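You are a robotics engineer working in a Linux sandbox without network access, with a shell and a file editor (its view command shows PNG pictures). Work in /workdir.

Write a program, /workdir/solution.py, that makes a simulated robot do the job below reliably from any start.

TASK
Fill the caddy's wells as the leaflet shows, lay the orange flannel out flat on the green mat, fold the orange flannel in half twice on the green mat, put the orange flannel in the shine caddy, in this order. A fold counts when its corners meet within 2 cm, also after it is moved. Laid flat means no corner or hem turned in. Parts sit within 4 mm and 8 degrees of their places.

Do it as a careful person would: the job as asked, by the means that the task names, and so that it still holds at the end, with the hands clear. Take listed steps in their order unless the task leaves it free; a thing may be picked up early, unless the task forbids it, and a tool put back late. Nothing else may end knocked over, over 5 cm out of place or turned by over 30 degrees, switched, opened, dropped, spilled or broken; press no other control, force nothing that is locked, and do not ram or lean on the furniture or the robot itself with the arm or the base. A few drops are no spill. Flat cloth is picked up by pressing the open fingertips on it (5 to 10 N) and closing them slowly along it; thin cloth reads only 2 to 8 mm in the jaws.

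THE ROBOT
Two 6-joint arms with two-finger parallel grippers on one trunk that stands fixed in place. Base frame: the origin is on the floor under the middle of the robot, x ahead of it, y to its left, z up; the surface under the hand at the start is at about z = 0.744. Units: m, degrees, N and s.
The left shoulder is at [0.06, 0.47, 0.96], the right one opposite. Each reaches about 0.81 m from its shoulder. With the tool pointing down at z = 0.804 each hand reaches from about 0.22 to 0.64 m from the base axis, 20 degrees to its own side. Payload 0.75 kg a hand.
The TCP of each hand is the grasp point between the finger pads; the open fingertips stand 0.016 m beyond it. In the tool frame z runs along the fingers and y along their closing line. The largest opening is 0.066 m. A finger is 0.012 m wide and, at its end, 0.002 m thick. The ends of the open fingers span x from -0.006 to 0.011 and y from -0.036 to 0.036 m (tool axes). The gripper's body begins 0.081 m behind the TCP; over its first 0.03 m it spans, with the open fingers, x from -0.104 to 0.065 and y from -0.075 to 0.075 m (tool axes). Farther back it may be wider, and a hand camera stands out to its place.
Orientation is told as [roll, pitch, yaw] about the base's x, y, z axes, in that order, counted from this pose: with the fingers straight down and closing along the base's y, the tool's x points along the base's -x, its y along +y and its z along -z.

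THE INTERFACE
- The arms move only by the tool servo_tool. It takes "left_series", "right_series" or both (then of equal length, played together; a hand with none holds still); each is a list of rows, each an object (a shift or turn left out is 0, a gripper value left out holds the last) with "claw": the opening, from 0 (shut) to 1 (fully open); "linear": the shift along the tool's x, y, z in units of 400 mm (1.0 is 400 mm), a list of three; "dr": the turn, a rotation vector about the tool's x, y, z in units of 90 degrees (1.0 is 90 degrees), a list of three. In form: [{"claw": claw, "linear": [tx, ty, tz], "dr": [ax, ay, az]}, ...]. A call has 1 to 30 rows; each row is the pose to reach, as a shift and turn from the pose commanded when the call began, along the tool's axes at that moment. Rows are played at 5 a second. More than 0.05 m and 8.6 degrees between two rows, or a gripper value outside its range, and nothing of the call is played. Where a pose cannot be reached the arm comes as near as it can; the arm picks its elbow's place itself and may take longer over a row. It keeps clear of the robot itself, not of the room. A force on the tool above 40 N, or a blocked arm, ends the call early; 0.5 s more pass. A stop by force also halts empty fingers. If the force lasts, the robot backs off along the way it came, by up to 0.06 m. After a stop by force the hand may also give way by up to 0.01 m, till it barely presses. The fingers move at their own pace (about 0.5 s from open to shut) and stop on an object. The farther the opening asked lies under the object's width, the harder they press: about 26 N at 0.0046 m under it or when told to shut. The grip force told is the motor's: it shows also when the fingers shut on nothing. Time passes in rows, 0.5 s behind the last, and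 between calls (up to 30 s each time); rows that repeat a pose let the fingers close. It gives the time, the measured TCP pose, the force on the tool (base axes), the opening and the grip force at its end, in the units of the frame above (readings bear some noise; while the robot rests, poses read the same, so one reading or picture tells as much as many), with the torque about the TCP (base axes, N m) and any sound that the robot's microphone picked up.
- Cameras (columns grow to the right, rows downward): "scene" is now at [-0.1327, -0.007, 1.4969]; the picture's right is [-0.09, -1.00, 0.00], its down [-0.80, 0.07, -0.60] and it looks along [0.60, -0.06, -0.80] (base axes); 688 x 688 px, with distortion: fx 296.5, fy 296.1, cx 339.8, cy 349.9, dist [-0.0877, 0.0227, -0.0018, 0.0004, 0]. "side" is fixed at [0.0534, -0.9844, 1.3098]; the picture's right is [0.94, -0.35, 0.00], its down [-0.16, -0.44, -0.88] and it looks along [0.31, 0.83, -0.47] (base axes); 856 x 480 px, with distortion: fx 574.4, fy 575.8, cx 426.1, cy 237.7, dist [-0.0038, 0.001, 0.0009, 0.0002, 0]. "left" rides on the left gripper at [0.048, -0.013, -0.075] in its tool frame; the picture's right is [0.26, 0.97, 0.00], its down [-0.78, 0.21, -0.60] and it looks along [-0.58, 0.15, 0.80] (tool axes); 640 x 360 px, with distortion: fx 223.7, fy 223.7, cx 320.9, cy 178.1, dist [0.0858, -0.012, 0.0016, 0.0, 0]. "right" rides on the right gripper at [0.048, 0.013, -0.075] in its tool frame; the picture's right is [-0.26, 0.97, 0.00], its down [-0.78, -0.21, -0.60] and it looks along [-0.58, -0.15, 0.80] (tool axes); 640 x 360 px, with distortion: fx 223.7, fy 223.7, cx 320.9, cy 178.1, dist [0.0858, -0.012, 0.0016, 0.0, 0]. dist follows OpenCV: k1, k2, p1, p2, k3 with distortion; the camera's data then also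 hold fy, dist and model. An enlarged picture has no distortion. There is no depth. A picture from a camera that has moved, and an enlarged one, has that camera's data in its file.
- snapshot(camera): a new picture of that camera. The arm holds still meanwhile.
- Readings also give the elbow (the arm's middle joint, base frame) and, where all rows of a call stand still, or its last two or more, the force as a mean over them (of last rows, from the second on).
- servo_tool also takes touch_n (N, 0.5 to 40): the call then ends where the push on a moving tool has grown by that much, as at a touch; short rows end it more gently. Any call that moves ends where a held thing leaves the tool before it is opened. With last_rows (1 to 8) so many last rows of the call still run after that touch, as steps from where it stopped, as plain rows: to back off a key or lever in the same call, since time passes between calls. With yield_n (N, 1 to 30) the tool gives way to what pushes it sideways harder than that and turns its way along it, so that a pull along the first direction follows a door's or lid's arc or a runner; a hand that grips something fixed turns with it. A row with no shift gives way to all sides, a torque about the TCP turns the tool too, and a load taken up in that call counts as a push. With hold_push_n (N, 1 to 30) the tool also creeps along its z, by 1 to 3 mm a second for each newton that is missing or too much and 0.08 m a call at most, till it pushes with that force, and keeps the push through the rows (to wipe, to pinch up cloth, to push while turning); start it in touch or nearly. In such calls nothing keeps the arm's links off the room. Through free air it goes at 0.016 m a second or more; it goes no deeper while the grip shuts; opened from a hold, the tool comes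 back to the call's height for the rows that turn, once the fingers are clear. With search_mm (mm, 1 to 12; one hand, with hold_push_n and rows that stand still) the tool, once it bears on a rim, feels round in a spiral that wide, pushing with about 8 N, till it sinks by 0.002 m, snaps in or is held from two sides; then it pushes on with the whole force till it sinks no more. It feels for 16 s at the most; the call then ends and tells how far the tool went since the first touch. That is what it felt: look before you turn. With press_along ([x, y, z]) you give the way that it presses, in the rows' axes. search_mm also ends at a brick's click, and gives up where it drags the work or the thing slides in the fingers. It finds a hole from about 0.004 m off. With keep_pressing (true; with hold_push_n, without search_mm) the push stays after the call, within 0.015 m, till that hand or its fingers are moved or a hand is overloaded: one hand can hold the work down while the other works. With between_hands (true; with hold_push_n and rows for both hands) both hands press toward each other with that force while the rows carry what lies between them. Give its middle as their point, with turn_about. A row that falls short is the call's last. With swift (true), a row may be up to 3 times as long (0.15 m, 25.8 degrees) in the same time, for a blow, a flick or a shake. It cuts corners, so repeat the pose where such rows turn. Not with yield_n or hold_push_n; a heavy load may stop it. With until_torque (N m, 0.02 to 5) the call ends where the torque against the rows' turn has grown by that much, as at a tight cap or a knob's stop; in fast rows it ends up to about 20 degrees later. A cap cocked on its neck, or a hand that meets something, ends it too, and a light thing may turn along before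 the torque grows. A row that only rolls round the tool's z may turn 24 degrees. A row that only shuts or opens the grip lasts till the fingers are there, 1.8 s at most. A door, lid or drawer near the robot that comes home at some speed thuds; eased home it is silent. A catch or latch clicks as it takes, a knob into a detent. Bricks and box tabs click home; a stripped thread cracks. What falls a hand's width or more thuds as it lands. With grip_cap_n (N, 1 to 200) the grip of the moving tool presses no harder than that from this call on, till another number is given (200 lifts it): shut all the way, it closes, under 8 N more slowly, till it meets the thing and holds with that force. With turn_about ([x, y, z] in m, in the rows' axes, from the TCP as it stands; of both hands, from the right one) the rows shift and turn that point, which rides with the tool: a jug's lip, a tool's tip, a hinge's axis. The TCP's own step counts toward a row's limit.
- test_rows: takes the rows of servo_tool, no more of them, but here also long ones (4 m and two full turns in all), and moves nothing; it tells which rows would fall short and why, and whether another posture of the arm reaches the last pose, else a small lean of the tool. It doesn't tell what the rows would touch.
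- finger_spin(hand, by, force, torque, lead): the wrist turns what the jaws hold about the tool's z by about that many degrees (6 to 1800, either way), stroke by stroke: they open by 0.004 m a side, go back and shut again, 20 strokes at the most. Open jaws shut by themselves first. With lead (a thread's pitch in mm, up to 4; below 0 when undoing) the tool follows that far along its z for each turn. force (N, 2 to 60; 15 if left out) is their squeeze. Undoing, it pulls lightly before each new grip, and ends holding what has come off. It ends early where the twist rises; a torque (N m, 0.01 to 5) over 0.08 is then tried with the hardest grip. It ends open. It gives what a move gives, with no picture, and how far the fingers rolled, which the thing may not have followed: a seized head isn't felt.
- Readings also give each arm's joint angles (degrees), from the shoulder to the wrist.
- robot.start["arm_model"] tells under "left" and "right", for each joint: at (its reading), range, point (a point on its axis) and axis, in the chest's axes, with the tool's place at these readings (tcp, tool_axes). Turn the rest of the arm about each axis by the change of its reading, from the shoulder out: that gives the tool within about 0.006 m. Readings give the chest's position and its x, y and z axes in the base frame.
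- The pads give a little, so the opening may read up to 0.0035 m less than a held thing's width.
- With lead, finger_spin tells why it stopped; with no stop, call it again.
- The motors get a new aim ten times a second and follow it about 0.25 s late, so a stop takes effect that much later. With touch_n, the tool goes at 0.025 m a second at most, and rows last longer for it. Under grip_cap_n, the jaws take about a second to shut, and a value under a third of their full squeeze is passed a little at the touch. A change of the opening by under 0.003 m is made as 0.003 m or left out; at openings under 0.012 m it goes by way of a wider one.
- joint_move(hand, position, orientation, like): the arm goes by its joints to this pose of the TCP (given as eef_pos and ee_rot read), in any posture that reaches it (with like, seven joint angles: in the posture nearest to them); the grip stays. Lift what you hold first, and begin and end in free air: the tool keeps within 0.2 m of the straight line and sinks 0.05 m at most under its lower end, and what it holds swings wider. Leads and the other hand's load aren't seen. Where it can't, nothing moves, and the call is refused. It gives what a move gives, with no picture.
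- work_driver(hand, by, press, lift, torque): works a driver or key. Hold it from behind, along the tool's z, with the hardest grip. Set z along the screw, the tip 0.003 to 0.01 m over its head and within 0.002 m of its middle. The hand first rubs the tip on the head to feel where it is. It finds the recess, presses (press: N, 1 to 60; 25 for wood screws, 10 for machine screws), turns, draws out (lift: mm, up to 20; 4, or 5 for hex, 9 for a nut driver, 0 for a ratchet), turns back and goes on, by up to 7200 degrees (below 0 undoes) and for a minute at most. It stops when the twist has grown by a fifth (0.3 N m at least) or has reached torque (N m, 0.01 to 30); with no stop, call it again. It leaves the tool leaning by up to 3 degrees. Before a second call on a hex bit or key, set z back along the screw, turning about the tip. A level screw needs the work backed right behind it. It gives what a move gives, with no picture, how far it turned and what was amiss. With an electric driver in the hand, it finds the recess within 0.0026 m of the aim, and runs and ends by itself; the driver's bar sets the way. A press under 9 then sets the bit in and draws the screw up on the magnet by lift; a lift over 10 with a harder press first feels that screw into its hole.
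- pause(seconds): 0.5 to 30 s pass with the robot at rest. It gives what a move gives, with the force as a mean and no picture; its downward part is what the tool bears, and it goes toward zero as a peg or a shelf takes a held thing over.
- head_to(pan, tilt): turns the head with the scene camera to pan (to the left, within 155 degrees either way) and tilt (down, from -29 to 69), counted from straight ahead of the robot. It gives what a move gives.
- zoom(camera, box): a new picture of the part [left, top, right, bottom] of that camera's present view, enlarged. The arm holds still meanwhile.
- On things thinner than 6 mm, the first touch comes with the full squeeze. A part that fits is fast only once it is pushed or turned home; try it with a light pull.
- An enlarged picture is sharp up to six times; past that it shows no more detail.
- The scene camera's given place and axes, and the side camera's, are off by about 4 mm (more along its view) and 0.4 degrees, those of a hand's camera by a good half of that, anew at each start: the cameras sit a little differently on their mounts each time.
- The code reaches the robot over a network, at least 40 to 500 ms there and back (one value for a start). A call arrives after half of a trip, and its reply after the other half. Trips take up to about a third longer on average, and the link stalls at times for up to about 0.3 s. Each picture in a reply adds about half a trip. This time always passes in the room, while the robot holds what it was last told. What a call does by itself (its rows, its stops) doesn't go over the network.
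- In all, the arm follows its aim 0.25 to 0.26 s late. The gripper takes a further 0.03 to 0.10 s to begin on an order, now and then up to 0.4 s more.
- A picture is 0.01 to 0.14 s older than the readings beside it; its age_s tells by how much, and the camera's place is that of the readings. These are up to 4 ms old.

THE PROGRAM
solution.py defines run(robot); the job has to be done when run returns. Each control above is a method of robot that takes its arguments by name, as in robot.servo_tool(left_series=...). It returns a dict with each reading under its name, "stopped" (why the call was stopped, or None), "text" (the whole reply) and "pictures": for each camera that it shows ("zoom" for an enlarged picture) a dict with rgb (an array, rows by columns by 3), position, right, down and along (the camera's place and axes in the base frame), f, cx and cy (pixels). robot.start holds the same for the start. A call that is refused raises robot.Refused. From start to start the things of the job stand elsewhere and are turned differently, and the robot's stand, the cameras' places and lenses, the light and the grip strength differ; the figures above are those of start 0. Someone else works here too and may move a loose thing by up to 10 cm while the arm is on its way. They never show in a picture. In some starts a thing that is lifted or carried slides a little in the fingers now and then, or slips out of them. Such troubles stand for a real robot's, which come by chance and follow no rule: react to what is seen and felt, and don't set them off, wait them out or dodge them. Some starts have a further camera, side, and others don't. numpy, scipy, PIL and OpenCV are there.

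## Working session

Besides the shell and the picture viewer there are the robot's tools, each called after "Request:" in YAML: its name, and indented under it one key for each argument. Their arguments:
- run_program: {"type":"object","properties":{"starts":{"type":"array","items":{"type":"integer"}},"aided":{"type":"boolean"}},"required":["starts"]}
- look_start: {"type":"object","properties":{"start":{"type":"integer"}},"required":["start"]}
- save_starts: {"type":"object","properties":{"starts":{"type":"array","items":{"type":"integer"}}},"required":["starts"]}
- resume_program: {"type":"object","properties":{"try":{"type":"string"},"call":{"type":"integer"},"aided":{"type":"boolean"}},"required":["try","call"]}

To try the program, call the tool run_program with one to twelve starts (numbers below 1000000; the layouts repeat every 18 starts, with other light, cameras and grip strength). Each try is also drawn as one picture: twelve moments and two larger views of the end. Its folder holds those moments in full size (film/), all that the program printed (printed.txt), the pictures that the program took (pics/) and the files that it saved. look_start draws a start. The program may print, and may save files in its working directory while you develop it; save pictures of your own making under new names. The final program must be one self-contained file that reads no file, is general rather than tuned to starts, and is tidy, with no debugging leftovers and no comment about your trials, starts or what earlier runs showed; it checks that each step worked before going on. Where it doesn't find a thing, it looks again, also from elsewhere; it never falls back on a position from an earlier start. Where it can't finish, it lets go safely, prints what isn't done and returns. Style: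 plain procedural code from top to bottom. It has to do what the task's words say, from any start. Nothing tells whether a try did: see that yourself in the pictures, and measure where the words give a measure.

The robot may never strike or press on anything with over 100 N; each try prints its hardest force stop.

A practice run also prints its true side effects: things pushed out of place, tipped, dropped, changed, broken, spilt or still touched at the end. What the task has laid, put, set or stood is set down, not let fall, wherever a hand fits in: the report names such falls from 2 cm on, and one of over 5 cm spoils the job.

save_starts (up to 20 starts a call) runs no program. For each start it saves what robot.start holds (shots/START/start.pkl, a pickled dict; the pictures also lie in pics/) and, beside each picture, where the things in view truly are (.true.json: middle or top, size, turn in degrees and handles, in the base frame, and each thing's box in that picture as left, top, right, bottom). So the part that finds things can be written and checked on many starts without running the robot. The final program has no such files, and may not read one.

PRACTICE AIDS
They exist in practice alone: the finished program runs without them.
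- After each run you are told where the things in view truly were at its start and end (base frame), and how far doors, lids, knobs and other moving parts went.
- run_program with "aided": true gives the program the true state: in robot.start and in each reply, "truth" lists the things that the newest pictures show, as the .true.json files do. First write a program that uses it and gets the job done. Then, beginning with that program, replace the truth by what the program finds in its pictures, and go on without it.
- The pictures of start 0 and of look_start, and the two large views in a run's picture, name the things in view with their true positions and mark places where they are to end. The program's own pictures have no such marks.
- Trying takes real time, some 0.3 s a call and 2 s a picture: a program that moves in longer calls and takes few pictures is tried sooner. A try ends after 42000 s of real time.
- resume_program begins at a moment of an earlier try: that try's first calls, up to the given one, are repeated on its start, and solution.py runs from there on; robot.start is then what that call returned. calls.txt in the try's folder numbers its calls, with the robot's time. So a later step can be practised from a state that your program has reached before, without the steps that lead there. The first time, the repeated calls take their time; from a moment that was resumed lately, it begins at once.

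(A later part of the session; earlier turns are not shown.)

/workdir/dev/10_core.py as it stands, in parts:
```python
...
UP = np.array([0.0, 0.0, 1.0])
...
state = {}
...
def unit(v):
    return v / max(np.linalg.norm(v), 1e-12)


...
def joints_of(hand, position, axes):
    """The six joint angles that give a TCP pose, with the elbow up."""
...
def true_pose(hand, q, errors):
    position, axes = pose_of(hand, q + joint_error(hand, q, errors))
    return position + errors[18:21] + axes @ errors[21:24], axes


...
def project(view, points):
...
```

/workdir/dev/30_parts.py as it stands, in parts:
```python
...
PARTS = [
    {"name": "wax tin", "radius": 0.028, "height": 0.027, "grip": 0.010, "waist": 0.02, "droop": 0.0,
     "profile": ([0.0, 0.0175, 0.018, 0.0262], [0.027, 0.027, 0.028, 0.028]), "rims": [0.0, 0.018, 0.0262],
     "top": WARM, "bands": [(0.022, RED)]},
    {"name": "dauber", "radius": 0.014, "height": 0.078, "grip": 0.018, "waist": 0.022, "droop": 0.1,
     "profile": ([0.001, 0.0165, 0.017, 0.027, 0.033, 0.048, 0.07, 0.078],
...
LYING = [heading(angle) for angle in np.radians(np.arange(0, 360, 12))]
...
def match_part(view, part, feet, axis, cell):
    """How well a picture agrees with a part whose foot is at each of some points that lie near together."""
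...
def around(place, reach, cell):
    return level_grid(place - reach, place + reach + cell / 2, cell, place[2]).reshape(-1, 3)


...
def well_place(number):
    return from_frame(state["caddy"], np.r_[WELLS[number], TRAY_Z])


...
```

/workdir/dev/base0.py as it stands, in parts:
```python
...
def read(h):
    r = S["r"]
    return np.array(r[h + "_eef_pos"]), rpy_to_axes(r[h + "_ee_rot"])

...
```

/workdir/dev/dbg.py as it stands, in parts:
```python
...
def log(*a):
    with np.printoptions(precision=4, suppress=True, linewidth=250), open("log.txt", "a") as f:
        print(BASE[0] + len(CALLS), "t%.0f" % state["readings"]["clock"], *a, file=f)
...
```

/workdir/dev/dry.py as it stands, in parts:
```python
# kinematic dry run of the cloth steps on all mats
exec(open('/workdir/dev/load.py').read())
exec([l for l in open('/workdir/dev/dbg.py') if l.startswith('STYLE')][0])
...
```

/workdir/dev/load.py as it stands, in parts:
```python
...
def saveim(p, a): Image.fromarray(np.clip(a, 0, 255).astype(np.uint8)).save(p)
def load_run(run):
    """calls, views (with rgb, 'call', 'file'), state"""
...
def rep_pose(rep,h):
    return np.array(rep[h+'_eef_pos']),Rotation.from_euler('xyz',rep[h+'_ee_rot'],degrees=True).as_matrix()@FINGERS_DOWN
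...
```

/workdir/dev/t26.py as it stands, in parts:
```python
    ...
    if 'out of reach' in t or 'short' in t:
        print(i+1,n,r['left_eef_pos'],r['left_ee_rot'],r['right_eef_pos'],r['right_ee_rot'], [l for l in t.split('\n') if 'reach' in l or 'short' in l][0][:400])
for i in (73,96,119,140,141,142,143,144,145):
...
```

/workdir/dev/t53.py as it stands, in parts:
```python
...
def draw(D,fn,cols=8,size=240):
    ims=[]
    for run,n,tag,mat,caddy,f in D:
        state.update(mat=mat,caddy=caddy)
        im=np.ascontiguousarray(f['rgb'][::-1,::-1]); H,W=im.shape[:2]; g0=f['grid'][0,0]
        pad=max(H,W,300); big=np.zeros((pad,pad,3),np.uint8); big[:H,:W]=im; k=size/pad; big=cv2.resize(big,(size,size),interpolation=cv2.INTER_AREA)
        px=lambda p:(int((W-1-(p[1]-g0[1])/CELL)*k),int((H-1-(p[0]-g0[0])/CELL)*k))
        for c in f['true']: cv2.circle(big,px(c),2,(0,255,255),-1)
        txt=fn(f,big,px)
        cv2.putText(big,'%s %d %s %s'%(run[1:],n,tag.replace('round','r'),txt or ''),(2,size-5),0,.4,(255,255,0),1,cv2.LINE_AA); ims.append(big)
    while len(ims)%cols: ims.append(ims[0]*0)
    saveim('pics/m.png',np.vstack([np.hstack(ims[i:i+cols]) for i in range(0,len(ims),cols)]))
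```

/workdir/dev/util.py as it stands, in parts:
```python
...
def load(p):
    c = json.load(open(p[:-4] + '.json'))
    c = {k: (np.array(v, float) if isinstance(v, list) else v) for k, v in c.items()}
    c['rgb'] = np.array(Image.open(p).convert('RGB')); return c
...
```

```bash
cd /workdir && cat dev/30_parts.py
```

```text
# ---------------------------------------------------------------- seeing the parts

# Colours as weights of log red, green and blue, and the range of their sum, taken relative to the bench.
RED, WOOD, GREY = ((1, -1, 0), 0.4, 3.0), ((1, 0, -1), 0.25, 1.15), ((1, 0, -1), -0.4, 0.2)
BLACK, PALE, WARM = ((1, 1, 1), -9.0, -1.0), ((1, 1, 1), -0.3, 9.0), ((1, 0, -1), 0.3, 2.0)
# The parts in the order of the leaflet and of the wells, in metres from their feet. "profile" gives heights and radii,
# "rims" the heights of sharp edges, "top" the colour on top and "bands" that of the side at some heights. "grip" is the
# height of the fingertips on a standing part. A fallen one is taken at its "waist", and its axis slopes by "droop".
PARTS = [
    {"name": "wax tin", "radius": 0.028, "height": 0.027, "grip": 0.010, "waist": 0.02, "droop": 0.0,
     "profile": ([0.0, 0.0175, 0.018, 0.0262], [0.027, 0.027, 0.028, 0.028]), "rims": [0.0, 0.018, 0.0262],
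     "top": WARM, "bands": [(0.022, RED)]},
    {"name": "dauber", "radius": 0.014, "height": 0.078, "grip": 0.018, "waist": 0.022, "droop": 0.1,
     "profile": ([0.001, 0.0165, 0.017, 0.027, 0.033, 0.048, 0.07, 0.078],
                 [0.0135, 0.0123, 0.014, 0.014, 0.007, 0.0065, 0.009, 0.005]), "rims": [0.001, 0.017, 0.027, 0.078],
     "top": WOOD, "bands": [(0.009, BLACK), (0.055, WOOD)]},
    {"name": "cream jar", "radius": 0.022, "height": 0.048, "grip": 0.018, "waist": 0.026, "droop": 0.0,
     "profile": ([0.001, 0.033, 0.036, 0.0473], [0.022, 0.022, 0.021, 0.021]), "rims": [0.001, 0.033, 0.036, 0.0473],
     "top": GREY, "bands": [(0.042, BLACK), (0.006, PALE)]},
    {"name": "edge dye bottle", "radius": 0.0165, "height": 0.075, "grip": 0.020, "waist": 0.04, "droop": 0.0,
     "profile": ([0.001, 0.003, 0.057, 0.061, 0.0615, 0.0745], [0.016, 0.0165, 0.0165, 0.0145, 0.0116, 0.0116]),
     "rims": [0.001, 0.0745], "top": GREY, "bands": [(0.068, BLACK)]}]
LYING = [heading(angle) for angle in np.radians(np.arange(0, 360, 12))]


def girth(part, z):
    return np.interp(z, *part["profile"], left=0.0, right=0.0)


def outline_marks(part, eye):
    """Points on the edges that a part shows to an eye in its own xz plane, and the way that these edges run."""
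    points, tangents = [], []
    for z in part["rims"]:
        circle, normals = ring(girth(part, z), round(1300 * girth(part, z)))
        points += list(circle + z * UP)
        tangents += list(np.cross(normals, UP))
    for z in np.arange(0.003, part["height"] - 0.002, 0.004):
        slope = (girth(part, z + 0.0002) - girth(part, z - 0.0002)) / 0.0004
        cosine = (girth(part, z) + slope * (eye[2] - z)) / eye[0]
        for angle in (math.acos(cosine), -math.acos(cosine)) if abs(cosine) < 1 else ():
            points.append(girth(part, z) * heading(angle) + z * UP)
            tangents.append(unit(slope * heading(angle) + UP))
    points, tangents = np.array(points), np.array(tangents)
    sight = (eye - points) / np.linalg.norm(eye - points, axis=1, keepdims=True)
    x, y, z = np.moveaxis(points + np.arange(0.001, 0.1, 0.001)[:, None, None] * sight, -1, 0)
    hidden = np.any(np.hypot(x, y) < girth(part, z) - 1e-4, 0)
    return points[~hidden], tangents[~hidden]


def edge_field(view, blur):
    """For each pixel, the doubled direction of its colour edge, of unit length where that edge is distinct."""
    if ("edges", blur) not in view:
        across, down = (cv2.Sobel(log_colours(view, blur), -1, *order) / 8 for order in ((1, 0), (0, 1)))
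        view["edges", blur] = (np.stack([(across ** 2 - down ** 2).sum(-1), 2 * (across * down).sum(-1)], -1)
                               / ((across ** 2 + down ** 2).sum(-1, keepdims=True) + (0.05 / blur) ** 2))
    return view["edges", blur]


def foot_of(part, place, axis):
    """The foot of a part that stands at a place, or lies there with its middle."""
    return place + (1 - axis[2]) * ((part["radius"] + 0.022 * part["droop"]) * UP - part["height"] / 2 * axis)


def coloured(view, points, colour):
    """For each row of points, the share of them that a picture shows in this colour."""
    weights, low, high = colour
    values = (np.log(sample(view["rgb"], project(view, points)) + 6.0) - state["bench"]) @ weights
    return np.mean((values > low) & (values < high), 1)


def match_part(view, part, feet, axis, cell):
    """How well a picture agrees with a part whose foot is at each of some points that lie near together."""
    if axis[2]:
        bands = [(ring(0.6 * girth(part, part["height"] - 0.003), 8)[0] + (part["height"] - 0.003) * UP, part["top"])]
    else:
        bands = [(ring(girth(part, z), 16)[0][[-2, -1, 0, 1, 2]] + z * UP, colour) for z, colour in part["bands"]]
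        axis = unit(axis - part["droop"] * UP)
    eyes = view["position"] - feet
    toward = eyes - np.outer(eyes @ axis, axis)
    spans = np.linalg.norm(toward, axis=1, keepdims=True)
    frames = np.stack([toward / spans, np.cross(axis, toward / spans), 0 * toward + axis], 1)
    points, tangents = outline_marks(part, np.array([spans.mean(), 0.0, eyes.mean(0) @ axis]))
    marks = feet[:, None] + points @ frames
    pixels = project(view, marks)
    along = (project(view, marks + 0.001 * tangents @ frames) - pixels) @ [1, 1j]
    field = edge_field(view, max(1, round(0.4 * cell * view["f"] / np.linalg.norm(eyes.mean(0)))))
    agree = -(sample(field, pixels) @ [1, -1j] * (along / (np.abs(along) + 1e-9)) ** 2).real
    shown = (sample(free_of_fingers(view), pixels) * (marks[..., 0] > hidden_before(view, marks[..., 2]))
             * ((marks - view["position"]) @ view["along"] > 0.02) * (marks[..., 2] > surface_at(feet)[:, 2:] - 0.005))
    tinted = np.prod([np.minimum(0.4 + coloured(view, feet[:, None] + band @ frames, colour), 1)
                      for band, colour in bands], 0)
    return (agree * shown).sum(1) / np.maximum(shown.sum(1), 0.6 * len(points)) * tinted


def around(place, reach, cell):
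    return level_grid(place - reach, place + reach + cell / 2, cell, place[2]).reshape(-1, 3)


def fanned(axis, degrees):
    return [axis] if axis[2] else [turn(UP * math.radians(angle)) @ axis for angle in degrees]


def spot_part(view, part, places, axes=(UP,)):
    """The best match for a part near one of these places and along one of these axes: its score, place and axis."""
    tiles = np.floor((places - places.min(0))[:, :2] / 0.1) @ [1, 100]
    matches = []
    for axis in axes:
        for tile in np.unique(tiles):
            scores = match_part(view, part, foot_of(part, places[tiles == tile], axis), axis, 0.003)
            matches.append((scores.max(), places[tiles == tile][scores.argmax()], axis))
    _, place, rough = max(matches, key=lambda match: match[0])
    near, matches = around(place, 0.003, 0.0005), []
    for axis in fanned(rough, range(-8, 9, 2)):
        scores = match_part(view, part, foot_of(part, near, axis), axis, 0.0005)
        matches.append((scores.max(), np.average(near, 0, np.maximum(scores - 0.9 * scores.max(), 1e-9)), axis))
    return max(matches, key=lambda match: match[0])


def bench_views():
    """Pictures of the bench, each with the places that it shows: from the scene camera, then from the hands'."""
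    middle = state["mat"][1]
    for low, high in (((0.19, -0.1), (0.66, middle + 0.57)), ((0.19, middle - 0.52), (0.66, -0.08))):
        view = scene_zoom(corners_of(np.r_[np.add(low, high) / 2, 0], np.subtract(high, low) / 2, BENCH_Z + 0.03))
        yield view, surface_at(level_grid(low, high, 0.003, 0.0).reshape(-1, 3))
    for x, y in [(x, y) for x in (0.27, 0.46) for y in middle + np.arange(0.45, -0.4, -0.2)]:
        hand = "left" if y > 0 else "right"
        facing = -SIDE[hand] * math.pi / 3
        park([other(hand)])
        approach({hand: carrying(hand, np.array([x, y, 0.9]) - 0.04 * heading(facing), facing)}, 0.0)
        view = hand_view(hand)
        state["bench"] = bench_seen(view)
        yield view, surface_at(around(np.array([x, y, 0.0]), 0.105, 0.003))


def find_part(number):
    """A part's place and axis, and the things that the fingers must keep off: x, y, radius and top of each."""
    wide = scene_view()
    state["bench"] = bench_seen(wide)
    things = [np.r_[point[:2], 0.0, WALL_Z] for point in from_frame(state["caddy"], box_outline(
        wide, state["caddy"], CADDY_HALF - 0.003, lambda side: WALL_Z, 25)[0]) if surface_at(point)[2] < DECK_Z]
    things += [np.r_[well_place(k)[:2], PARTS[k]["radius"], TRAY_Z + PARTS[k]["height"]] for k in state["filled"]]
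    heap = map_flannel(wide, BENCH_LOW, BENCH_HIGH, 0.003)
    if heap is not None:
        things += [np.r_[point[:2], 0.0, BENCH_Z + 0.025] for point in heap["grid"][heap["mask"]][::20]]
    for count, (view, places) in enumerate(bench_views()):
        if count == 0:
            others = [(part, spot_part(view, part, places)) for k, part in enumerate(PARTS)
                      if k != number and k not in state["filled"]]
            things += [np.r_[place[:2], part["radius"], place[2] + part["height"]]
                       for part, (score, place, _) in others if score > 0.44]
        for axes, least in (([UP], 0.47), (LYING, 0.52)):
            doubted = state["doubted"].setdefault((number, count, len(axes)), [])
            fresh = np.all(np.linalg.norm(places[:, None] - np.reshape(doubted, (-1, 3)), axis=2) > 0.02, 1)
            score, place, axis = spot_part(view, PARTS[number], places[fresh], axes)
            log("SEEN", PARTS[number]["name"], count, "%.2f" % score, place, axis, thing(PARTS[number]["name"])["centre"], thing(PARTS[number]["name"])["tilt"])
            if score > least:
                if score < least + 0.13:
                    doubted.append(place)
                return place, axis, things
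    raise Trouble(f"the {PARTS[number]['name']} was not found")


def close_look(hand, part, place, axis):
    """The place and axis of a part under a hand, as the hand's camera sees it, or None if it isn't there."""
    view = hand_view(hand)
    state["bench"] = bench_seen(view)
    score, place, axis = spot_part(view, part, around(place, 0.016, 0.002), fanned(axis, (-12, 0, 12)))
    log("CLOSE", hand, part["name"], "%.2f" % score, place, axis, thing(part["name"])["centre"])
    return (place, axis) if score > 0.56 else None


def held_foot(view, part, foot):
    """The foot of an upright part in the fingers, in tool axes, with any slide or shift that the hand's camera shows."""
    position, axes = view["tool"]
    place = position + axes @ (foot + [0.0, -0.0011, 0.0])
    slides = place - np.outer(np.arange(-0.003, 0.025, 0.001), UP)
    scores = match_part(view, part, slides, UP, 0.003)
    if scores.max() > max(0.3, scores[:7].max() + 0.1):
        place = slides[scores.argmax()]
    near = around(place, 0.003, 0.00025)
    fits = match_part(view, part, near, UP, 0.0005) - 0.03 * (np.linalg.norm(near - place, axis=1) / 0.001) ** 2
    log("HELD", "%.3f %.2f %.2f" % (0.001 * scores.argmax() - 0.003, scores.max(), fits.max()), np.round(1000 * (near[fits.argmax()] - place) @ axes, 1), opening(view["hand"]))
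    return (near[fits.argmax()] - position) @ axes


def well_place(number):
    return from_frame(state["caddy"], np.r_[WELLS[number], TRAY_Z])


def well_seen(view, number, foot):
    """Where a well is, from the arc of its rim that a hand's camera sees past the part held over it, or None."""
    place, free = well_place(number), free_of_fingers(view)
    body = [ring(radius + 0.0005, 16)[0] + z * UP for z, radius in zip(*PARTS[number]["profile"])]
    covered = project(view, view["tool"][0] + view["tool"][1] @ foot + np.concatenate(body))
    cv2.fillConvexPoly(free, cv2.convexHull(np.int32(covered)), 0)
    circle, normals = ring(WELL_RADII[number], 90)
    for reach in (12, 6, 3):
        good, pixels, across = find_edges(view, at_height(place, DECK_Z) + circle, normals, reach, well_to_wood, free)
        fit = least_squares(lambda x: np.r_[edge_misses(view, at_height(x, DECK_Z) + circle[good], pixels, across),
                                            (x - well_place(number)[:2]) / 0.003],
                            place[:2], loss="soft_l1", x_scale=0.002)
        place = at_height(fit.x, TRAY_Z)
    log("WELL", 1000 * (place - well_place(number)), np.sum(np.abs(fit.fun[:-2]) < 1.0))
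    return place if np.sum(np.abs(fit.fun[:-2]) < 1.0) >= 12 else None


def look_at_wells():
    """Finds the caddy and notes which wells hold their parts. The hands must be out of the way."""
    view = find_caddy([k for k in range(4) if k not in state["filled"]])
    matches = [spot_part(view, part, around(well_place(k), 0.006, 0.002)) for k, part in enumerate(PARTS)]
    state["filled"] = [k for k, (score, place, _) in enumerate(matches)
                       if score > 0.42 and np.linalg.norm(place - well_place(k)) < 0.006]
    log("WELLS", state["filled"], [("%.2f" % m[0], np.round(1000 * (m[1] - well_place(k))[:2])) for k, m in enumerate(matches)])


# ---------------------------------------------------------------- filling the wells

CLEAR_Z = BENCH_Z + 0.1  # over the tallest part
PITCHES = np.radians([0, -8, 8, -16, 16, 24, 32])


def open_width(part):
    return min(2 * part["radius"] + 0.018, FULL_OPENING)


def holds(hand):
    return opening(hand) > 0.008


def hand_room(pose, width, things):
    """How far the hand, open this wide, stays from things: upright cylinders, each as x, y, radius and top."""
    x, y, radius, top = np.transpose(things)
    points = np.stack([np.c_[x, y, np.maximum(top - drop, BENCH_Z)] for drop in (0.0, 0.02, 0.04)])
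    along, across, deep = np.moveaxis((points - pose[0]) @ pose[1], -1, 0)
    rise = TIP - deep
    front, back = (np.where(rise < start, 0.008 + 0.3 * rise, size) for start, size in ((0.09, 0.13), (0.07, 0.07)))
    room = np.hypot(np.maximum(np.maximum(-along - front, along - back), 0),
                    np.maximum(np.abs(across) - np.minimum(width / 2 + 0.004 + 0.55 * rise, 0.08), 0)) - radius
    return room.min(initial=0.015, where=rise > -0.005)


def best_grip(hand, part, place, things, pitches):
    """The tool axes and pitch that leave the fingers round a standing part most room, the wrist turned little."""
    natural, tips, width = bearing(outward(hand, place)), place + part["grip"] * UP, open_width(part)
    options = sorted((0.002 * abs(roll) + 0.012 * abs(pitch)
                      - hand_room(tips_at(tips, pitched(natural + roll, pitch)), width, things), natural + roll, pitch)
                     for roll in np.radians(np.arange(-120, 121, 10)) for pitch in pitches)
    for _, facing, pitch in options:
        if is_free(hand, *tips_at(tips, pitched(facing, pitch)), width):
            return pitched(facing, pitch), pitch
    return None, None


def over(hand, point, axes):
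    """The pose with the fingertips at a point, drawn toward the shoulder if the arm can't reach that."""
    position = tips_at(point, axes)[0]
    for _ in range(20):
        if not within_reach(hand, position, axes):
            position = position - 0.004 * outward(hand, position)
    return position, axes


def withdraw(hand, part):
    """Opens the jaws and lifts the hand over all parts."""
    set_jaws({hand: open_width(part)}, 2)
    move(hand, *over(hand, at_height(held_point(hand), CLEAR_Z), state["goal"][hand][1]), step=0.015)
    reset_aim(hand)


def grip_point(part, place, axis, axes):
    if axis[2]:
        return place + part["grip"] * UP
    return foot_of(part, place, axis) + part["waist"] * axis + 0.007 * axes[:, 2]


def pick(hand, part, place, axis, axes):
    """Grips a part, guided by the hand's camera. Gives its foot in the tool's axes, or None with the hand up."""
    set_jaws({hand: open_width(part)})
    approach({hand: over(hand, at_height(grip_point(part, place, axis, axes), CLEAR_Z), axes)}, 0.0)
    top = place[2] + (part["height"] if axis[2] else 2 * part["radius"]) + 0.012
    for _ in range(2):
        seen = close_look(hand, part, place, axis)
        if seen is None:
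            break
        axes = turn(UP * (1 - axis[2]) * (bearing(seen[1]) - bearing(axis))) @ axes
        place, axis = seen
        if move(hand, *tips_at(at_height(grip_point(part, place, axis, axes), top), axes), step=0.015)["stopped"]:
            break
    else:
        settle([hand], 0.0015, 2)
        if not move(hand, *tips_at(grip_point(part, place, axis, axes), axes), step=0.01)["stopped"]:
            settle([hand], 0.001, 2)
            set_jaws({hand: 0.0}, 2)
            show(hand, "gripped")
            if abs(opening(hand) + 0.0015 - 2 * part["radius"]) < 0.005:
                position, axes = hand_pose(hand)
                return (foot_of(part, place, axis) - position) @ axes * [1, 0, 1]
    withdraw(hand, part)
    return None


def carry(hand, foot, points, axes, step=0.018):
    """Takes a held part's foot through points. False if the part is lost."""
    for point in points:
        if holds(hand):
            move(hand, *over(hand, point + axes @ (FINGERTIP - foot), axes), step=step)
    return holds(hand)


def lift(hand, foot, end, things):
    """Lifts a held part over the things that lie on its way to a point. Gives that point at this height."""
    position, axes = state["goal"][hand]
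    start = position + axes @ foot
    x, y, radius, top = np.transpose(things)
    along, across, _ = to_frame(np.r_[start[:2], bearing(end - start)], np.c_[x, y, top]).T
    near = (along > 0) & (along < np.linalg.norm(end - start) + 0.06) & (np.abs(across) < radius + 0.06)
    height = top.max(initial=MAT_Z + 0.005, where=near) + 0.025
    carry(hand, foot, [at_height(start, height)], axes)
    return at_height(end, height)


def stand_on_mat(hand, part, foot, spot, axes, things):
    """Carries a held part to a spot, lowers it till it bears and lets go. False if it was lost on the way."""
    held = carry(hand, foot, [lift(hand, foot, spot, things), spot + 0.022 * UP], axes)
    if held:
        play({hand: [state["aim"][hand]] * 9}, **push_down([hand], 3.0))
        show(hand, "stood")
        held = holds(hand)
    withdraw(hand, part)
    return held


def stand_up(part, place, axis, spot, things):
    """Takes a fallen part with the fingers slanting toward its foot, tips it upright and stands it at a spot."""
    options = []
    for slant, skew, hand in itertools.product(np.radians([-35, -25, -12, 0, 15]), (0, 0.15, -0.15, 0.3, -0.3), HANDS):
        axes = pitched(bearing(axis) + skew, slant)
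        pose = tips_at(grip_point(part, place, axis, axes), axes)
        if is_free(hand, *pose, open_width(part)):
            options.append((slant + abs(skew) - 60 * min(hand_room(pose, open_width(part), things), 0.004),
                            slant, skew, hand))
    if not options:
        return
    _, slant, skew, hand = min(options)
    axes = pitched(bearing(axis) + skew, slant)
    log("STAND UP", hand, slant, skew)
    park([other(hand)])
    foot = pick(hand, part, place, axis, axes)
    if foot is not None:
        carry(hand, foot, [at_height(foot_of(part, place, axis), CLEAR_Z)], axes)
        for pitch, facing in itertools.product(slant + np.radians(np.arange(90, 0, -4)), (1.9, 2.2, 1.6, 2.5)):
            axes = pitched(-SIDE[hand] * facing, pitch)
            if is_free(hand, spot + part["radius"] * math.cos(pitch - slant) * UP - axes @ foot, axes):
                break
        log("TIPPED", math.degrees(pitch - slant), facing)
        carry(hand, foot, [at_height(spot, CLEAR_Z)], axes)
        stand_on_mat(hand, part, foot, spot + part["radius"] * math.cos(pitch - slant) * UP, axes, things)


def insert(number, foot, axes, things):
    """Carries the part in the right hand over the tray to its well and sinks it in. False if it didn't go in."""
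    def foot_now():
        position, frame = hand_pose("right")
        return position + frame @ foot

    part, behind = PARTS[number], 0.075 * heading(state["caddy"][2])
    entry = lift("right", foot, from_frame(state["caddy"], [WELLS[0, 0], CADDY_HALF[1], 0.0]) + behind, things)
    lookout_point = at_height(well_place(number) - 0.008 * level(axes[:, 0]), DECK_Z + 0.045)
    if not carry("right", foot, [entry, lookout_point + behind, lookout_point], axes):
        return False
    view = hand_view("right")
    foot = held_foot(view, part, foot)
    well = well_seen(view, number, foot)
    if well is None or not carry("right", foot, [at_height(well, DECK_Z + 0.005)], axes, 0.012):
        return False
    settle(["right"], 0.0005, 6)
    show("right", "over well")
    carry("right", foot, [at_height(well, DECK_Z - 0.0045)], axes, 0.002)
    show("right", "tried %.4f" % (DECK_Z - foot_now()[2]))
    deepest = min(part["grip"] - 0.004, DECK_Z - TRAY_Z - 0.001)  # the fingertips must stay out of the well
    if foot_now()[2] < DECK_Z - 0.004 and state["readings"]["right_wrist_force"][2] < 9.0:
        carry("right", foot, [at_height(well, DECK_Z - deepest)], axes, 0.003)
    elif holds("right") and deepest > 0.01:
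        play({"right": [state["aim"]["right"]] * 3}, search_mm=4, **push_down(["right"], 6.0))
        take_stock("right")
    show("right", "seated %.4f" % (DECK_Z - foot_now()[2]))
    return foot_now()[2] < DECK_Z - 0.65 * deepest and np.linalg.norm((foot_now() - well)[:2]) < 0.007


def fill_well(number):
    """One try at a well: the left hand stands the part on the mat, where the right hand takes it."""
    part = PARTS[number]
    spot = np.array([max(0.32, state["mat"][0] - 0.14), -0.015, MAT_Z])
    place, axis, things = find_part(number)
    if not axis[2]:
        stand_up(part, place, axis, spot, things)
        return
    well_axes, pitch = best_grip("right", part, well_place(number), things, PITCHES)
    if well_axes is None:
        raise Trouble(f"the well of the {part['name']} is out of reach")
    log("WELL GRIP", pitch, math.degrees(attitude(well_axes)[0]))
    if best_grip("right", part, place, things, [pitch])[0] is None:
        hand = min(HANDS, key=lambda hand: np.linalg.norm(place - SHOULDER[hand]))
        axes, first_pitch = best_grip(hand, part, place, things, PITCHES)
        if axes is None:
            raise Trouble(f"the {part['name']} is out of reach")
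        park([other(hand)])
        foot = pick(hand, part, place, UP, axes)
        axes = best_grip(hand, part, spot, things, [first_pitch])[0]
        if foot is None or not stand_on_mat(hand, part, foot, spot, axes, things):
            return
        place = spot
    park(["left"])
    axes = best_grip("right", part, place, things, [pitch])[0]
    foot = pick("right", part, place, UP, axes)
    if foot is None:
        return
    if not insert(number, foot, well_axes, things) and holds("right"):
        carry("right", foot, [at_height(held_point("right"), CLEAR_Z + 0.02)], well_axes)
        reset_aim("right")
        stand_on_mat("right", part, foot, spot, best_grip("right", part, spot, things, [pitch])[0], things)
    else:
        withdraw("right", part)


def fill_wells():
    """Fills the wells in the leaflet's order, looking at all of them after each try."""
    state["filled"], state["doubted"] = [], {}
    for _ in range(20):
        park(HANDS)
        look_at_wells()
        empty = [number for number in range(4) if number not in state["filled"]]
        mark("wells%d" % _)
        if not empty:
            return
        fill_well(empty[0])
    raise Trouble("the wells could not all be filled")
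```

```bash
cd /workdir && for r in runs/071_start11 runs/072_start20; do echo == $r; sed -E 's/np\.(int64|float64)//g; s/([0-9]\.[0-9]{3})[0-9]+/\1/g; s/  +/ /g; s/\[ /[/g; s/array//g' $r/log.txt | cut -c1-170 | grep -v "^ " | tail -32; done
```

```text
== runs/071_start11
240 t327 tried 0.002 right [0.327 -0.283 0.789] miss [-0.2 2.4 2. ] [0.4 -0.5 0.2] F [0.8, -0.6, 10.0] w 0.026 29.8
241 t335 STOPPED servo_tool stopped in row 3 (right hand): it sank and bears again, or is held from two sides; the commanded pose is now the measured one
241 t335 seated 0.010 right [0.323 -0.293 0.781 ] miss [0. 0. 0.] [0. 0. 0.] F [2.7, 0.6, 1.2] w 0.026 29.9
247 t343 WELLS [0] [('0.87', ([-2., -1.])), ('0.21', ([-5., 2.])), ('0.12', ([-9., 7.])), ('0.15', ([-4., 4.]))]
247 t343 MARK wells7
249 t343 SEEN dauber 0 0.30 [0.658 0.582 0.74 ] [0. 0. 1.] [0.333, -0.287, 0.785] 35
249 t343 SEEN dauber 0 0.39 [0.332 0.244 0.74 ] [-0.898 -0.438 0. ] [0.333, -0.287, 0.785] 35
250 t343 SEEN dauber 1 0.31 [0.659 -0.124 0.74 ] [0. 0. 1.] [0.333, -0.287, 0.785] 35
250 t343 SEEN dauber 1 0.30 [0.337 -0.343 0.759 ] [0.997 0.069 0. ] [0.333, -0.287, 0.785] 35
252 t372 SEEN dauber 2 0.24 [0.215 0.526 0.74 ] [0. 0. 1.] [0.333, -0.287, 0.785] 35
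252 t372 SEEN dauber 2 0.28 [0.212 0.469 0.74 ] [-0.173 0.984 0. ] [0.333, -0.287, 0.785] 35
254 t376 SEEN dauber 3 0.19 [0.305 0.244 0.74 ] [0. 0. 1.] [0.333, -0.287, 0.785] 35
254 t376 SEEN dauber 3 0.23 [0.339 0.213 0.74 ] [-0.809 0.587 0. ] [0.333, -0.287, 0.785] 35
256 t380 SEEN dauber 4 0.20 [0.192 0.105 0.74 ] [0. 0. 1.] [0.333, -0.287, 0.785] 35
256 t380 SEEN dauber 4 0.17 [0.215 0.101 0.74 ] [0.275 0.961 0. ] [0.333, -0.287, 0.785] 35
259 t392 SEEN dauber 5 0.25 [0.357 -0.207 0.759 ] [0. 0. 1.] [0.333, -0.287, 0.785] 35
259 t392 SEEN dauber 5 0.29 [0.203 -0.061 0.74 ] [-0.241 0.970 0. ] [0.333, -0.287, 0.785] 35
261 t396 SEEN dauber 6 0.38 [0.316 -0.298 0.759 ] [0. 0. 1.] [0.333, -0.287, 0.785] 35
261 t396 SEEN dauber 6 0.46 [0.336 -0.346 0.759 ] [0.866 0.5 0. ] [0.333, -0.287, 0.785] 35
264 t406 SEEN dauber 7 0.26 [0.448 0.491 0.74 ] [0. 0. 1.] [0.333, -0.287, 0.785] 35
264 t406 SEEN dauber 7 0.29 [0.476 0.393 0.74 ] [0.939 0.342 0. ] [0.333, -0.287, 0.785] 35
266 t410 SEEN dauber 8 0.22 [0.493 0.366 0.74 ] [0. 0. 1.] [0.333, -0.287, 0.785] 35
266 t410 SEEN dauber 8 0.17 [0.533 0.337 0.74 ] [0.999 0.034 0. ] [0.333, -0.287, 0.785] 35
268 t414 SEEN dauber 9 0.03 [0.456 0.007 0.744 ] [0. 0. 1.] [0.333, -0.287, 0.785] 35
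268 t414 SEEN dauber 9 0.04 [0.547 0.038 0.744 ] [0.069 -0.997 0. ] [0.333, -0.287, 0.785] 35
271 t424 SEEN dauber 10 0.38 [0.418 -0.213 0.746 ] [0. 0. 1.] [0.333, -0.287, 0.785] 35
271 t424 SEEN dauber 10 0.34 [0.561 -0.224 0.746 ] [0.104 -0.994 0. ] [0.333, -0.287, 0.785] 35
273 t428 SEEN dauber 11 0.28 [0.356 -0.347 0.759 ] [0. 0. 1.] [0.333, -0.287, 0.785] 35
273 t428 SEEN dauber 11 0.45 [0.567 -0.390 0.746 ] [0.069 -0.997 0. ] [0.333, -0.287, 0.785] 35
273 t428 Traceback (most recent call last):
<run_path>.Trouble: the dauber was not found

== runs/072_start20
84 t139 tried 0.000 right [0.343 -0.439 0.791] miss [3.1 -0.4 4.2] [0.1 -0.4 -0.1] F [-0.3, 1.2, 21.8] w 0.026 32.1
85 t153 STOPPED servo_tool stopped in row 3 (right hand): it sank and bears again, or is held from two sides; the commanded pose is now the measured one
85 t153 seated 0.012 right [0.338 -0.437 0.779] miss [0. 0. 0.] [0. 0. 0.] F [0.8, -0.2, 4.1] w 0.026 32.9
91 t162 WELLS [0] [('0.88', ([-2., -0.])), ('0.42', ([-4., 5.])), ('0.04', ([4., -6.])), ('0.19', ([-5., 6.]))]
91 t162 MARK wells2
93 t162 SEEN dauber 0 0.24 [0.399 0.162 0.74 ] [0. 0. 1.] [0.326, -0.433, 0.787] 18
93 t162 SEEN dauber 0 0.35 [0.379 0.151 0.74 ] [-0.913 -0.406 0. ] [0.326, -0.433, 0.787] 18
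94 t162 SEEN dauber 1 0.34 [0.325 -0.424 0.759 ] [0. 0. 1.] [0.326, -0.433, 0.787] 18
94 t162 SEEN dauber 1 0.38 [0.425 -0.571 0.746 ] [0.978 -0.207 0. ] [0.326, -0.433, 0.787] 18
96 t194 SEEN dauber 2 0.15 [0.209 0.313 0.74 ] [0. 0. 1.] [0.326, -0.433, 0.787] 18
96 t194 SEEN dauber 2 0.25 [0.230 0.282 0.74 ] [-0.069 0.997 0. ] [0.326, -0.433, 0.787] 18
98 t200 SEEN dauber 3 0.27 [0.348 0.145 0.74 ] [0. 0. 1.] [0.326, -0.433, 0.787] 18
98 t200 SEEN dauber 3 0.35 [0.377 0.142 0.74 ] [-0.939 0.342 0. ] [0.326, -0.433, 0.787] 18
101 t212 SEEN dauber 4 0.26 [0.215 -0.079 0.74 ] [0. 0. 1.] [0.326, -0.433, 0.787] 18
101 t212 SEEN dauber 4 0.34 [0.208 -0.050 0.74 ] [-0.104 0.994 0. ] [0.326, -0.433, 0.787] 18
103 t216 SEEN dauber 5 0.37 [0.207 -0.240 0.74 ] [0. 0. 1.] [0.326, -0.433, 0.787] 18
103 t216 SEEN dauber 5 0.38 [0.297 -0.354 0.759 ] [0. -1. 0.] [0.326, -0.433, 0.787] 18
105 t221 SEEN dauber 6 0.35 [0.325 -0.495 0.759 ] [0. 0. 1.] [0.326, -0.433, 0.787] 18
105 t221 SEEN dauber 6 0.46 [0.351 -0.487 0.759 ] [0.951 0.309 0. ] [0.326, -0.433, 0.787] 18
108 t232 SEEN dauber 7 0.23 [0.538 0.237 0.74 ] [0. 0. 1.] [0.326, -0.433, 0.787] 18
108 t232 SEEN dauber 7 0.34 [0.56 0.223 0.74 ] [0.898 -0.438 0. ] [0.326, -0.433, 0.787] 18
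110 t237 SEEN dauber 8 0.22 [0.372 0.151 0.74 ] [0. 0. 1.] [0.326, -0.433, 0.787] 18
110 t237 SEEN dauber 8 0.22 [0.496 0.117 0.74 ] [0.809 0.587 0. ] [0.326, -0.433, 0.787] 18
113 t249 SEEN dauber 9 0.03 [0.433 -0.041 0.744 ] [0. 0. 1.] [0.326, -0.433, 0.787] 18
113 t249 SEEN dauber 9 0.08 [0.546 0.026 0.744 ] [0.970 0.241 0. ] [0.326, -0.433, 0.787] 18
115 t254 SEEN dauber 10 0.23 [0.416 -0.351 0.746 ] [0. 0. 1.] [0.326, -0.433, 0.787] 18
115 t254 SEEN dauber 10 0.28 [0.539 -0.351 0.746 ] [-0.999 0.034 0. ] [0.326, -0.433, 0.787] 18
117 t258 SEEN dauber 11 0.33 [0.369 -0.486 0.759 ] [0. 0. 1.] [0.326, -0.433, 0.787] 18
117 t258 SEEN dauber 11 0.31 [0.355 -0.398 0.759 ] [-0.994 -0.104 0. ] [0.326, -0.433, 0.787] 18
117 t258 Traceback (most recent call last):
<run_path>.Trouble: the dauber was not found
```

```bash
cd /workdir && f(){ sed -E 's/np\.(int64|float64)//g; s/([0-9]\.[0-9]{3})[0-9]+/\1/g; s/  +/ /g; s/\[ /[/g; s/array//g' $1/log.txt; }; f runs/071_start11 | grep -B8 -A1 "tried 0.002" | cut -c1-150 | tail -11; f runs/072_start20 | grep -B8 -A1 "tried 0.000" | cut -c1-150 | tail -11; echo; for r in runs/07[12]_*; do f $r | awk -v r=${r#runs/} '/CLOSE right/{n=$5} /HELD/{h=$4" "$5" "$6" "$7" "$8" "$9} /WELL \[/{w=$4" "$5" n"$NF} /tried/{t=$4; F=$0; sub(/.*F \[/,"",F); sub(/\].*/,"",F)} /seated/{ if (t<0.004) print r, n, "held", h, "well", w, "tried", t, F, "seated", $4}'; done; cat runs/07[12]_*/log.txt | grep -c tried
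```

```text
--
209 t283 gripped left [0.264 0.210 0.774] miss [0.1 1.1 0.8] [0. -0.3 0.3] F [3.4, -3.6, 0.5] w 0.026 30.1
213 t290 stood left [0.319 -0.016 0.778] miss [-1.9 0.8 -22. ] [-0.1 -0.1 0.5] F [1.5, -2.1, 7.8] w 0.026 29.1
220 t304 CLOSE right dauber 0.70 [0.318 -0.011 0.744 ] [0. 0. 1.] [0.323, -0.016, 0.783]
222 t305 CLOSE right dauber 0.71 [0.318 -0.011 0.744 ] [0. 0. 1.] [0.323, -0.016, 0.783]
229 t313 gripped right [0.319 -0.011 0.777 ] miss [-0.4 -2. -1. ] [-0.4 0.2 0.1] F [1.1, 0.8, 5.5] w 0.026 29.6
234 t320 HELD -0.001 0.29 0.29 0.026
234 t320 WELL [-0.423 0.702 0. ] 62
239 t325 over well right [0.327 -0.286 0.796] miss [-0. 0. -0.] [-0.1 0. 0.1] F [6.3, 2.4, -5.6] w 0.026 29.7
240 t327 tried 0.002 right [0.327 -0.283 0.789] miss [-0.2 2.4 2. ] [0.4 -0.5 0.2] F [0.8, -0.6, 10.0] w 0.026 29.8
241 t335 STOPPED servo_tool stopped in row 3 (right hand): it sank and bears again, or is held from two sides; the commanded pose is now the measured 
59 t94 SEEN dauber 0 0.77 [0.273 0.067 0.74 ] [0. 0. 1.] [0.269, 0.063, 0.779] 0
59 t94 WELL GRIP 0.0 -53.058
62 t104 CLOSE right dauber 0.60 [0.273 0.068 0.74 ] [0. 0. 1.] [0.269, 0.063, 0.779]
64 t106 CLOSE right dauber 0.63 [0.273 0.068 0.74 ] [0. 0. 1.] [0.269, 0.063, 0.779]
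71 t116 gripped right [0.276 0.073 0.772] miss [1.7 2.5 -1.4] [0.3 -0.4 0.1] F [4.0, 8.1, 1.1] w 0.026 32.6
76 t128 HELD -0.002 0.57 0.53 [-1.1 -0.2 0. ] 0.026
76 t128 WELL [-0.773 0.147 0. ] 70
83 t137 over well right [0.343 -0.439 0.796] miss [2.8 -0.2 0.3] [-0. 0.2 0.2] F [-7.2, 0.5, 2.1] w 0.026 32.5
84 t139 tried 0.000 right [0.343 -0.439 0.791] miss [3.1 -0.4 4.2] [0.1 -0.4 -0.1] F [-0.3, 1.2, 21.8] w 0.026 32.1
85 t153 STOPPED servo_tool stopped in row 3 (right hand): it sank and bears again, or is held from two sides; the commanded pose is now the measured o

071_start1 edge held 0.000 0.57 0.57 0.030   well [-0.459 0.132 n60 tried 0.003 1.3, 0.4, 5.8 seated 0.014
071_start11 wax held 0.000 0.82 0.82 0.053   well [-0.406 0.441 n44 tried 0.002 -2.4, -2.8, 8.4 seated 0.002
071_start11 wax held -0.001 0.79 0.79 0.053   well [-0.280 0.79 n44 tried 0.002 -1.4, -2.5, 13.2 seated 0.002
071_start11 wax held -0.001 0.82 0.82 0.053   well [-0.322 0.649 n45 tried 0.003 -0.7, 0.7, 5.6 seated 0.003
071_start11 dauber held -0.001 0.29 0.29 0.026   well [-0.423 0.702 n62 tried 0.002 0.8, -0.6, 10.0 seated 0.010
071_start12 dauber held -0.001 0.33 0.33 0.026   well [-0.687 0.558 n64 tried 0.003 0.2, -0.1, 17.1 seated 0.012
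071_start14 dauber held -0.001 0.45 0.45 0.026   well [-2.304 -0.405 n49 tried 0.001 0.3, -4.1, 21.6 seated 0.012
071_start16 edge held 0.002 0.38 0.38 0.030   well [-0.931 0.113 n58 tried -0.002 -1.0, 0.5, 19.0 seated 0.011
071_start3 cream held 0.001 0.73 0.73 0.043   well [-1.029 -0.356 n52 tried 0.001 -6.6, -0.8, 29.2 seated 0.004
071_start5 dauber held 0.000 0.42 0.42 0.026   well [-0.463 0.094 n64 tried 0.001 -3.4, -1.2, 16.0 seated 0.014
072_start11 wax held -0.003 0.88 0.73 [-0.6 -0.9 -0. well [-0.306 0.596 n45 tried 0.003 -0.8, -0.2, 4.5 seated 0.003
072_start11 dauber held 0.005 0.43 0.36 [-0.8 -1. 0. well [-0.318 0.637 n63 tried 0.003 3.4, 1.8, 3.6 seated 0.009
072_start12 wax held -0.001 0.88 0.81 [-0.4 -0.3 0. well [-0.669 0.393 n43 tried 0.003 0.5, 0.2, 12.8 seated 0.003
072_start20 dauber held -0.002 0.57 0.53 [-1.1 -0.2 0. well [-0.773 0.147 n70 tried 0.000 -0.3, 1.2, 21.8 seated 0.012
072_start5 edge held 0.000 0.64 0.65 [-0.3 -0.2 -0. well [-0.590 0.065 n59 tried 0.001 -1.8, 0.0, 20.2 seated 0.014
072_start9 dauber held -0.001 0.69 0.65 [0. 0. -0.] well [-0.043 0.207 n66 tried 0.003 0.9, 2.4, 6.9 seated 0.010
072_start9 edge held 0.001 0.60 0.59 [-0. -0.2 -0. well [-0.324 0.308 n63 tried 0.000 -4.4, -2.5, 22.6 seated 0.014
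83
```

```bash
cd /workdir && cat > dev/t59.py <<'E'
exec(open('dev/load.py').read())
ims=[]
for run,calls_at in (('runs/071_start11',(232,248)),('runs/072_start20',(76,92))):
    calls,views,st=load_run(run); state.update({k:st[k] for k in ('mat','caddy')})
    for v in views:
        if calls_at[0]<=v['call']<=calls_at[1]:
            c=project(v,well_place(1)+.03*UP); r=.06*v['f']/np.linalg.norm(well_place(1)-v['position'])
            M=np.array([[200/r,0,200-c[0]*200/r],[0,200/r,200-c[1]*200/r]]); im=cv2.warpAffine(v['rgb'],M,(400,400),flags=cv2.INTER_CUBIC)
            cv2.putText(im,'%s %d'%(run[5:],v['call']),(2,12),0,.45,(255,255,0),1); ims.append(im)
print(len(ims))
while len(ims)%4: ims.append(ims[0]*0)
saveim('pics/m.png',np.vstack([np.hstack(ims[i:i+4]) for i in range(0,len(ims),4)]))
E
python3 dev/t59.py
```

```text
8
```

View /workdir/pics/m.png

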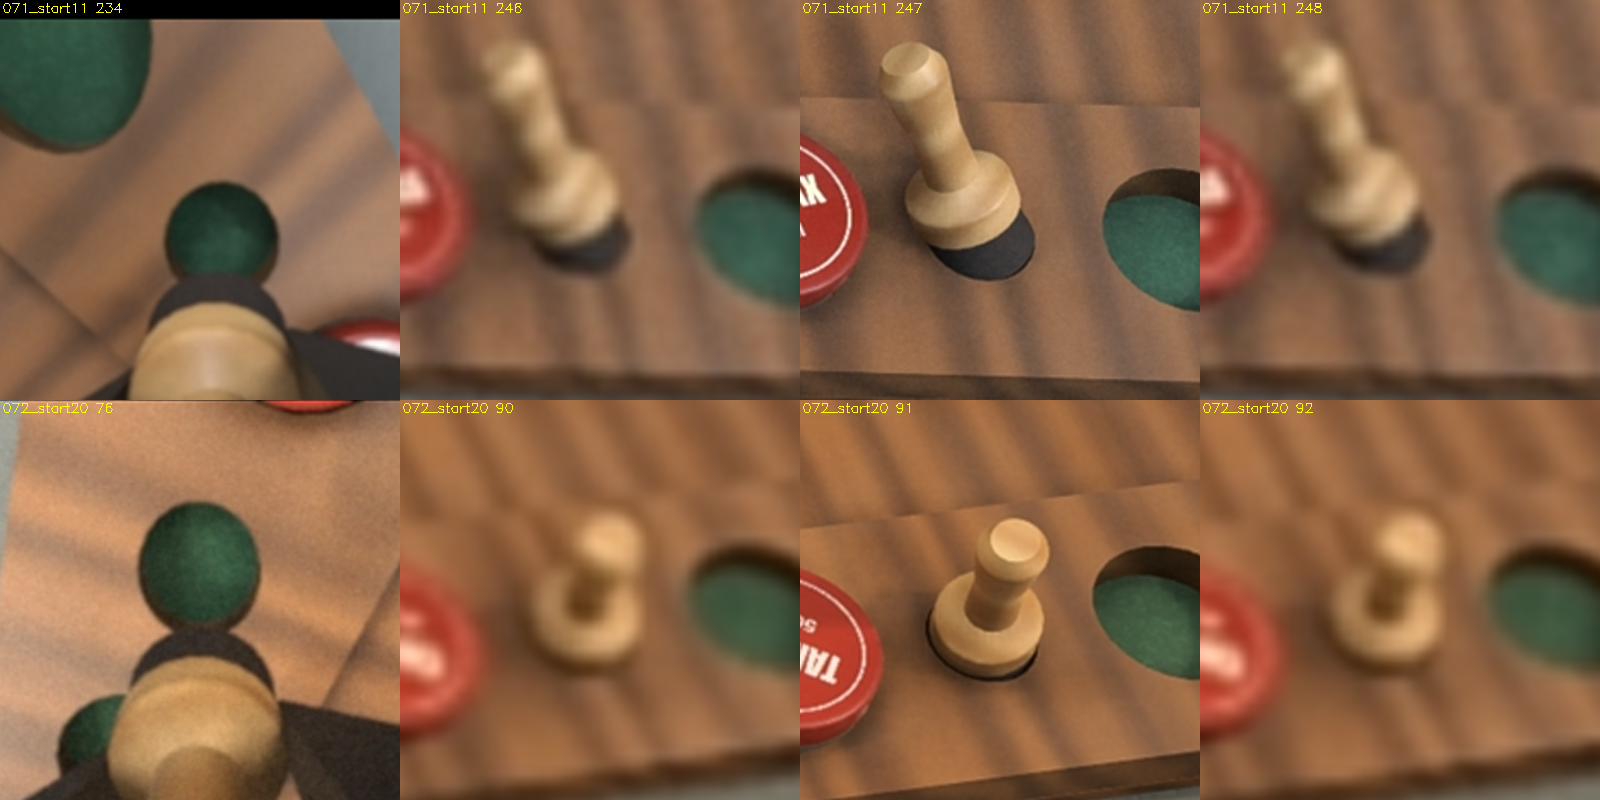

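```bash
cd /workdir && cat > dev/t60.py <<'E'
exec(open('dev/load.py').read())
calls,views,st=pickle.load(open('runs/072_start20/log.pkl','rb'))
state.update(st)
for k in range(75,85):
    n,a,r=calls[k]
    if 'right_eef_pos' in r:
        q=joints_of('right',*rep_pose(r,'right')); print(k,n,len(a.get('right_series',[])),true_pose('right',q,st['errors']['right'])[0],np.degrees(q).round(2))
import subprocess
print(subprocess.run("cat runs/07[12]_*/log.txt | grep 'over well' | sed -E 's/.*miss \\[([^]]*)\\].*/\\1/' | awk '{print int(sqrt($1*$1+$2*$2)*2)/2}' | sort -n | uniq -c",shell=True,capture_output=True,text=True).stdout)
E
python3 dev/t60.py
cat > dev/t61.py <<'E'
exec(open('dev/load.py').read())
import time
def leaning_top(view, number):
    part, matches = PARTS[number], []
    feet = np.concatenate([around(well_place(number) + z * UP, 0.004, 0.002) for z in (0.002, 0.005, 0.008, 0.011)])
    for axis in (unit(UP + slope * way) for slope in np.arange(0.1, 0.9, 0.06) for way in LYING):
        scores = match_part(view, part, feet, axis, 0.002)
        matches.append((scores.max(), feet[scores.argmax()], axis))
    return max(matches, key=lambda match: match[0])
for run,ks in (('runs/071_start11',(247,)),('runs/072_start20',(91,)),('runs/072_start1',None),('runs/072_start9',None)):
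    calls,views,st=load_run(run); marks=pickle.load(open(run+'/marks.pkl','rb'))
    for name,(k,s) in marks.items():
        if name.startswith('wells') and (ks is None or k in ks):
            state.update(s); v=[v for v in views if v['call']==k][0]
            for number in [n for n in range(4) if n not in s['filled']][:1]:
                t=time.time(); sc,foot,axis=leaning_top(v,number); tr=v['truth'][PARTS[number]['name']]
                print(run,name,number,'%.2f'%sc,foot-well_place(number),axis,'centre',foot+axis*PARTS[number]['height']/2,tr['centre'],tr['tilt'],'%.1fs'%(time.time()-t))
E
python3 dev/t61.py
```

```text
76 servo_tool 4 [ 0.3368 -0.4406  0.7954] [  5.63  21.37 125.5   -2.03  33.8   64.14]
77 servo_tool 1 [ 0.3401 -0.4398  0.7953] [  5.58  21.81 124.79  -1.63  34.06  63.14]
78 servo_tool 1 [ 0.342  -0.4394  0.7981] [  5.56  21.16 124.94  -1.44  33.71  62.86]
79 servo_tool 1 [ 0.3398 -0.4395  0.796 ] [  5.83  21.58 124.93  -2.1   34.01  63.89]
80 servo_tool 1 [ 0.3405 -0.439   0.7975] [  5.79  21.23 124.99  -1.77  33.95  63.76]
81 servo_tool 1 [ 0.3407 -0.4381  0.7963] [  5.87  21.47 125.    -1.54  33.64  63.06]
82 servo_tool 1 [ 0.3433 -0.4396  0.7969] [  5.58  21.87 124.17  -1.69  34.48  63.08]
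83 servo_tool 5 [ 0.3435 -0.4398  0.7913] [  5.5   22.68 124.73  -1.58  32.49  63.23]
84 servo_tool 3 [ 0.3382 -0.437   0.7795] [  6.14  24.84 125.17  -1.5   31.05  64.03]
     15 0
     26 0.5
     12 1
     14 1.5
      8 2
      4 2.5
      3 3
      1 3.5

runs/071_start11 wells7 1 0.56 [ 0.    -0.004  0.005] [0.1666 0.5127 0.8423] centre [ 0.3272 -0.285   0.7838] [0.333, -0.287, 0.785] 35 0.6s
runs/072_start20 wells2 1 0.71 [ 0.004 -0.004  0.008] [-0.3607  0.4006  0.8423] centre [ 0.3272 -0.4256  0.7868] [0.326, -0.433, 0.787] 18 0.6s
runs/072_start1 wells0 0 0.40 [ 0.    -0.002  0.011] [-0.3087  0.3429  0.8872] centre [ 0.3796 -0.3728  0.769 ] [0.344, 0.299, 0.753] 0 0.6s
runs/072_start1 wells1 1 0.43 [ 0.004 -0.002  0.011] [-0.513   0.3727  0.7733] centre [ 0.3679 -0.4258  0.7872] [0.312, 0.089, 0.779] 0 0.7s
runs/072_start1 wells2 2 0.43 [0.002 0.    0.005] [-0.4361  0.3168  0.8423] centre [ 0.3755 -0.4878  0.7712] [0.4, 0.086, 0.764] 0 0.7s
runs/072_start1 wells3 3 0.45 [0.004 0.002 0.002] [-0.5345  0.3883  0.7507] centre [ 0.368  -0.5368  0.7762] [0.374, 0.156, 0.777] 0 0.6s
runs/072_start9 wells0 0 0.43 [-0.004  0.002  0.002] [-0.5793  0.2579  0.7733] centre [ 0.3169 -0.1712  0.7584] [0.348, 0.399, 0.753] 0 0.6s
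runs/072_start9 wells1 1 0.53 [ 0.004 -0.002  0.005] [-0.4583  0.2041  0.865 ] centre [ 0.314  -0.2349  0.7847] [0.3, 0.301, 0.779] 0 0.7s
runs/072_start9 wells2 2 0.58 [ 0.002 -0.002  0.008] [-0.4361  0.3168  0.8423] centre [ 0.3193 -0.2932  0.7742] [0.374, 0.479, 0.764] 0 0.7s
runs/072_start9 wells3 3 0.51 [0.004 0.004 0.002] [-0.5239  0.2332  0.8192] centre [ 0.3129 -0.344   0.7787] [0.424, 0.316, 0.777] 0 0.6s
```

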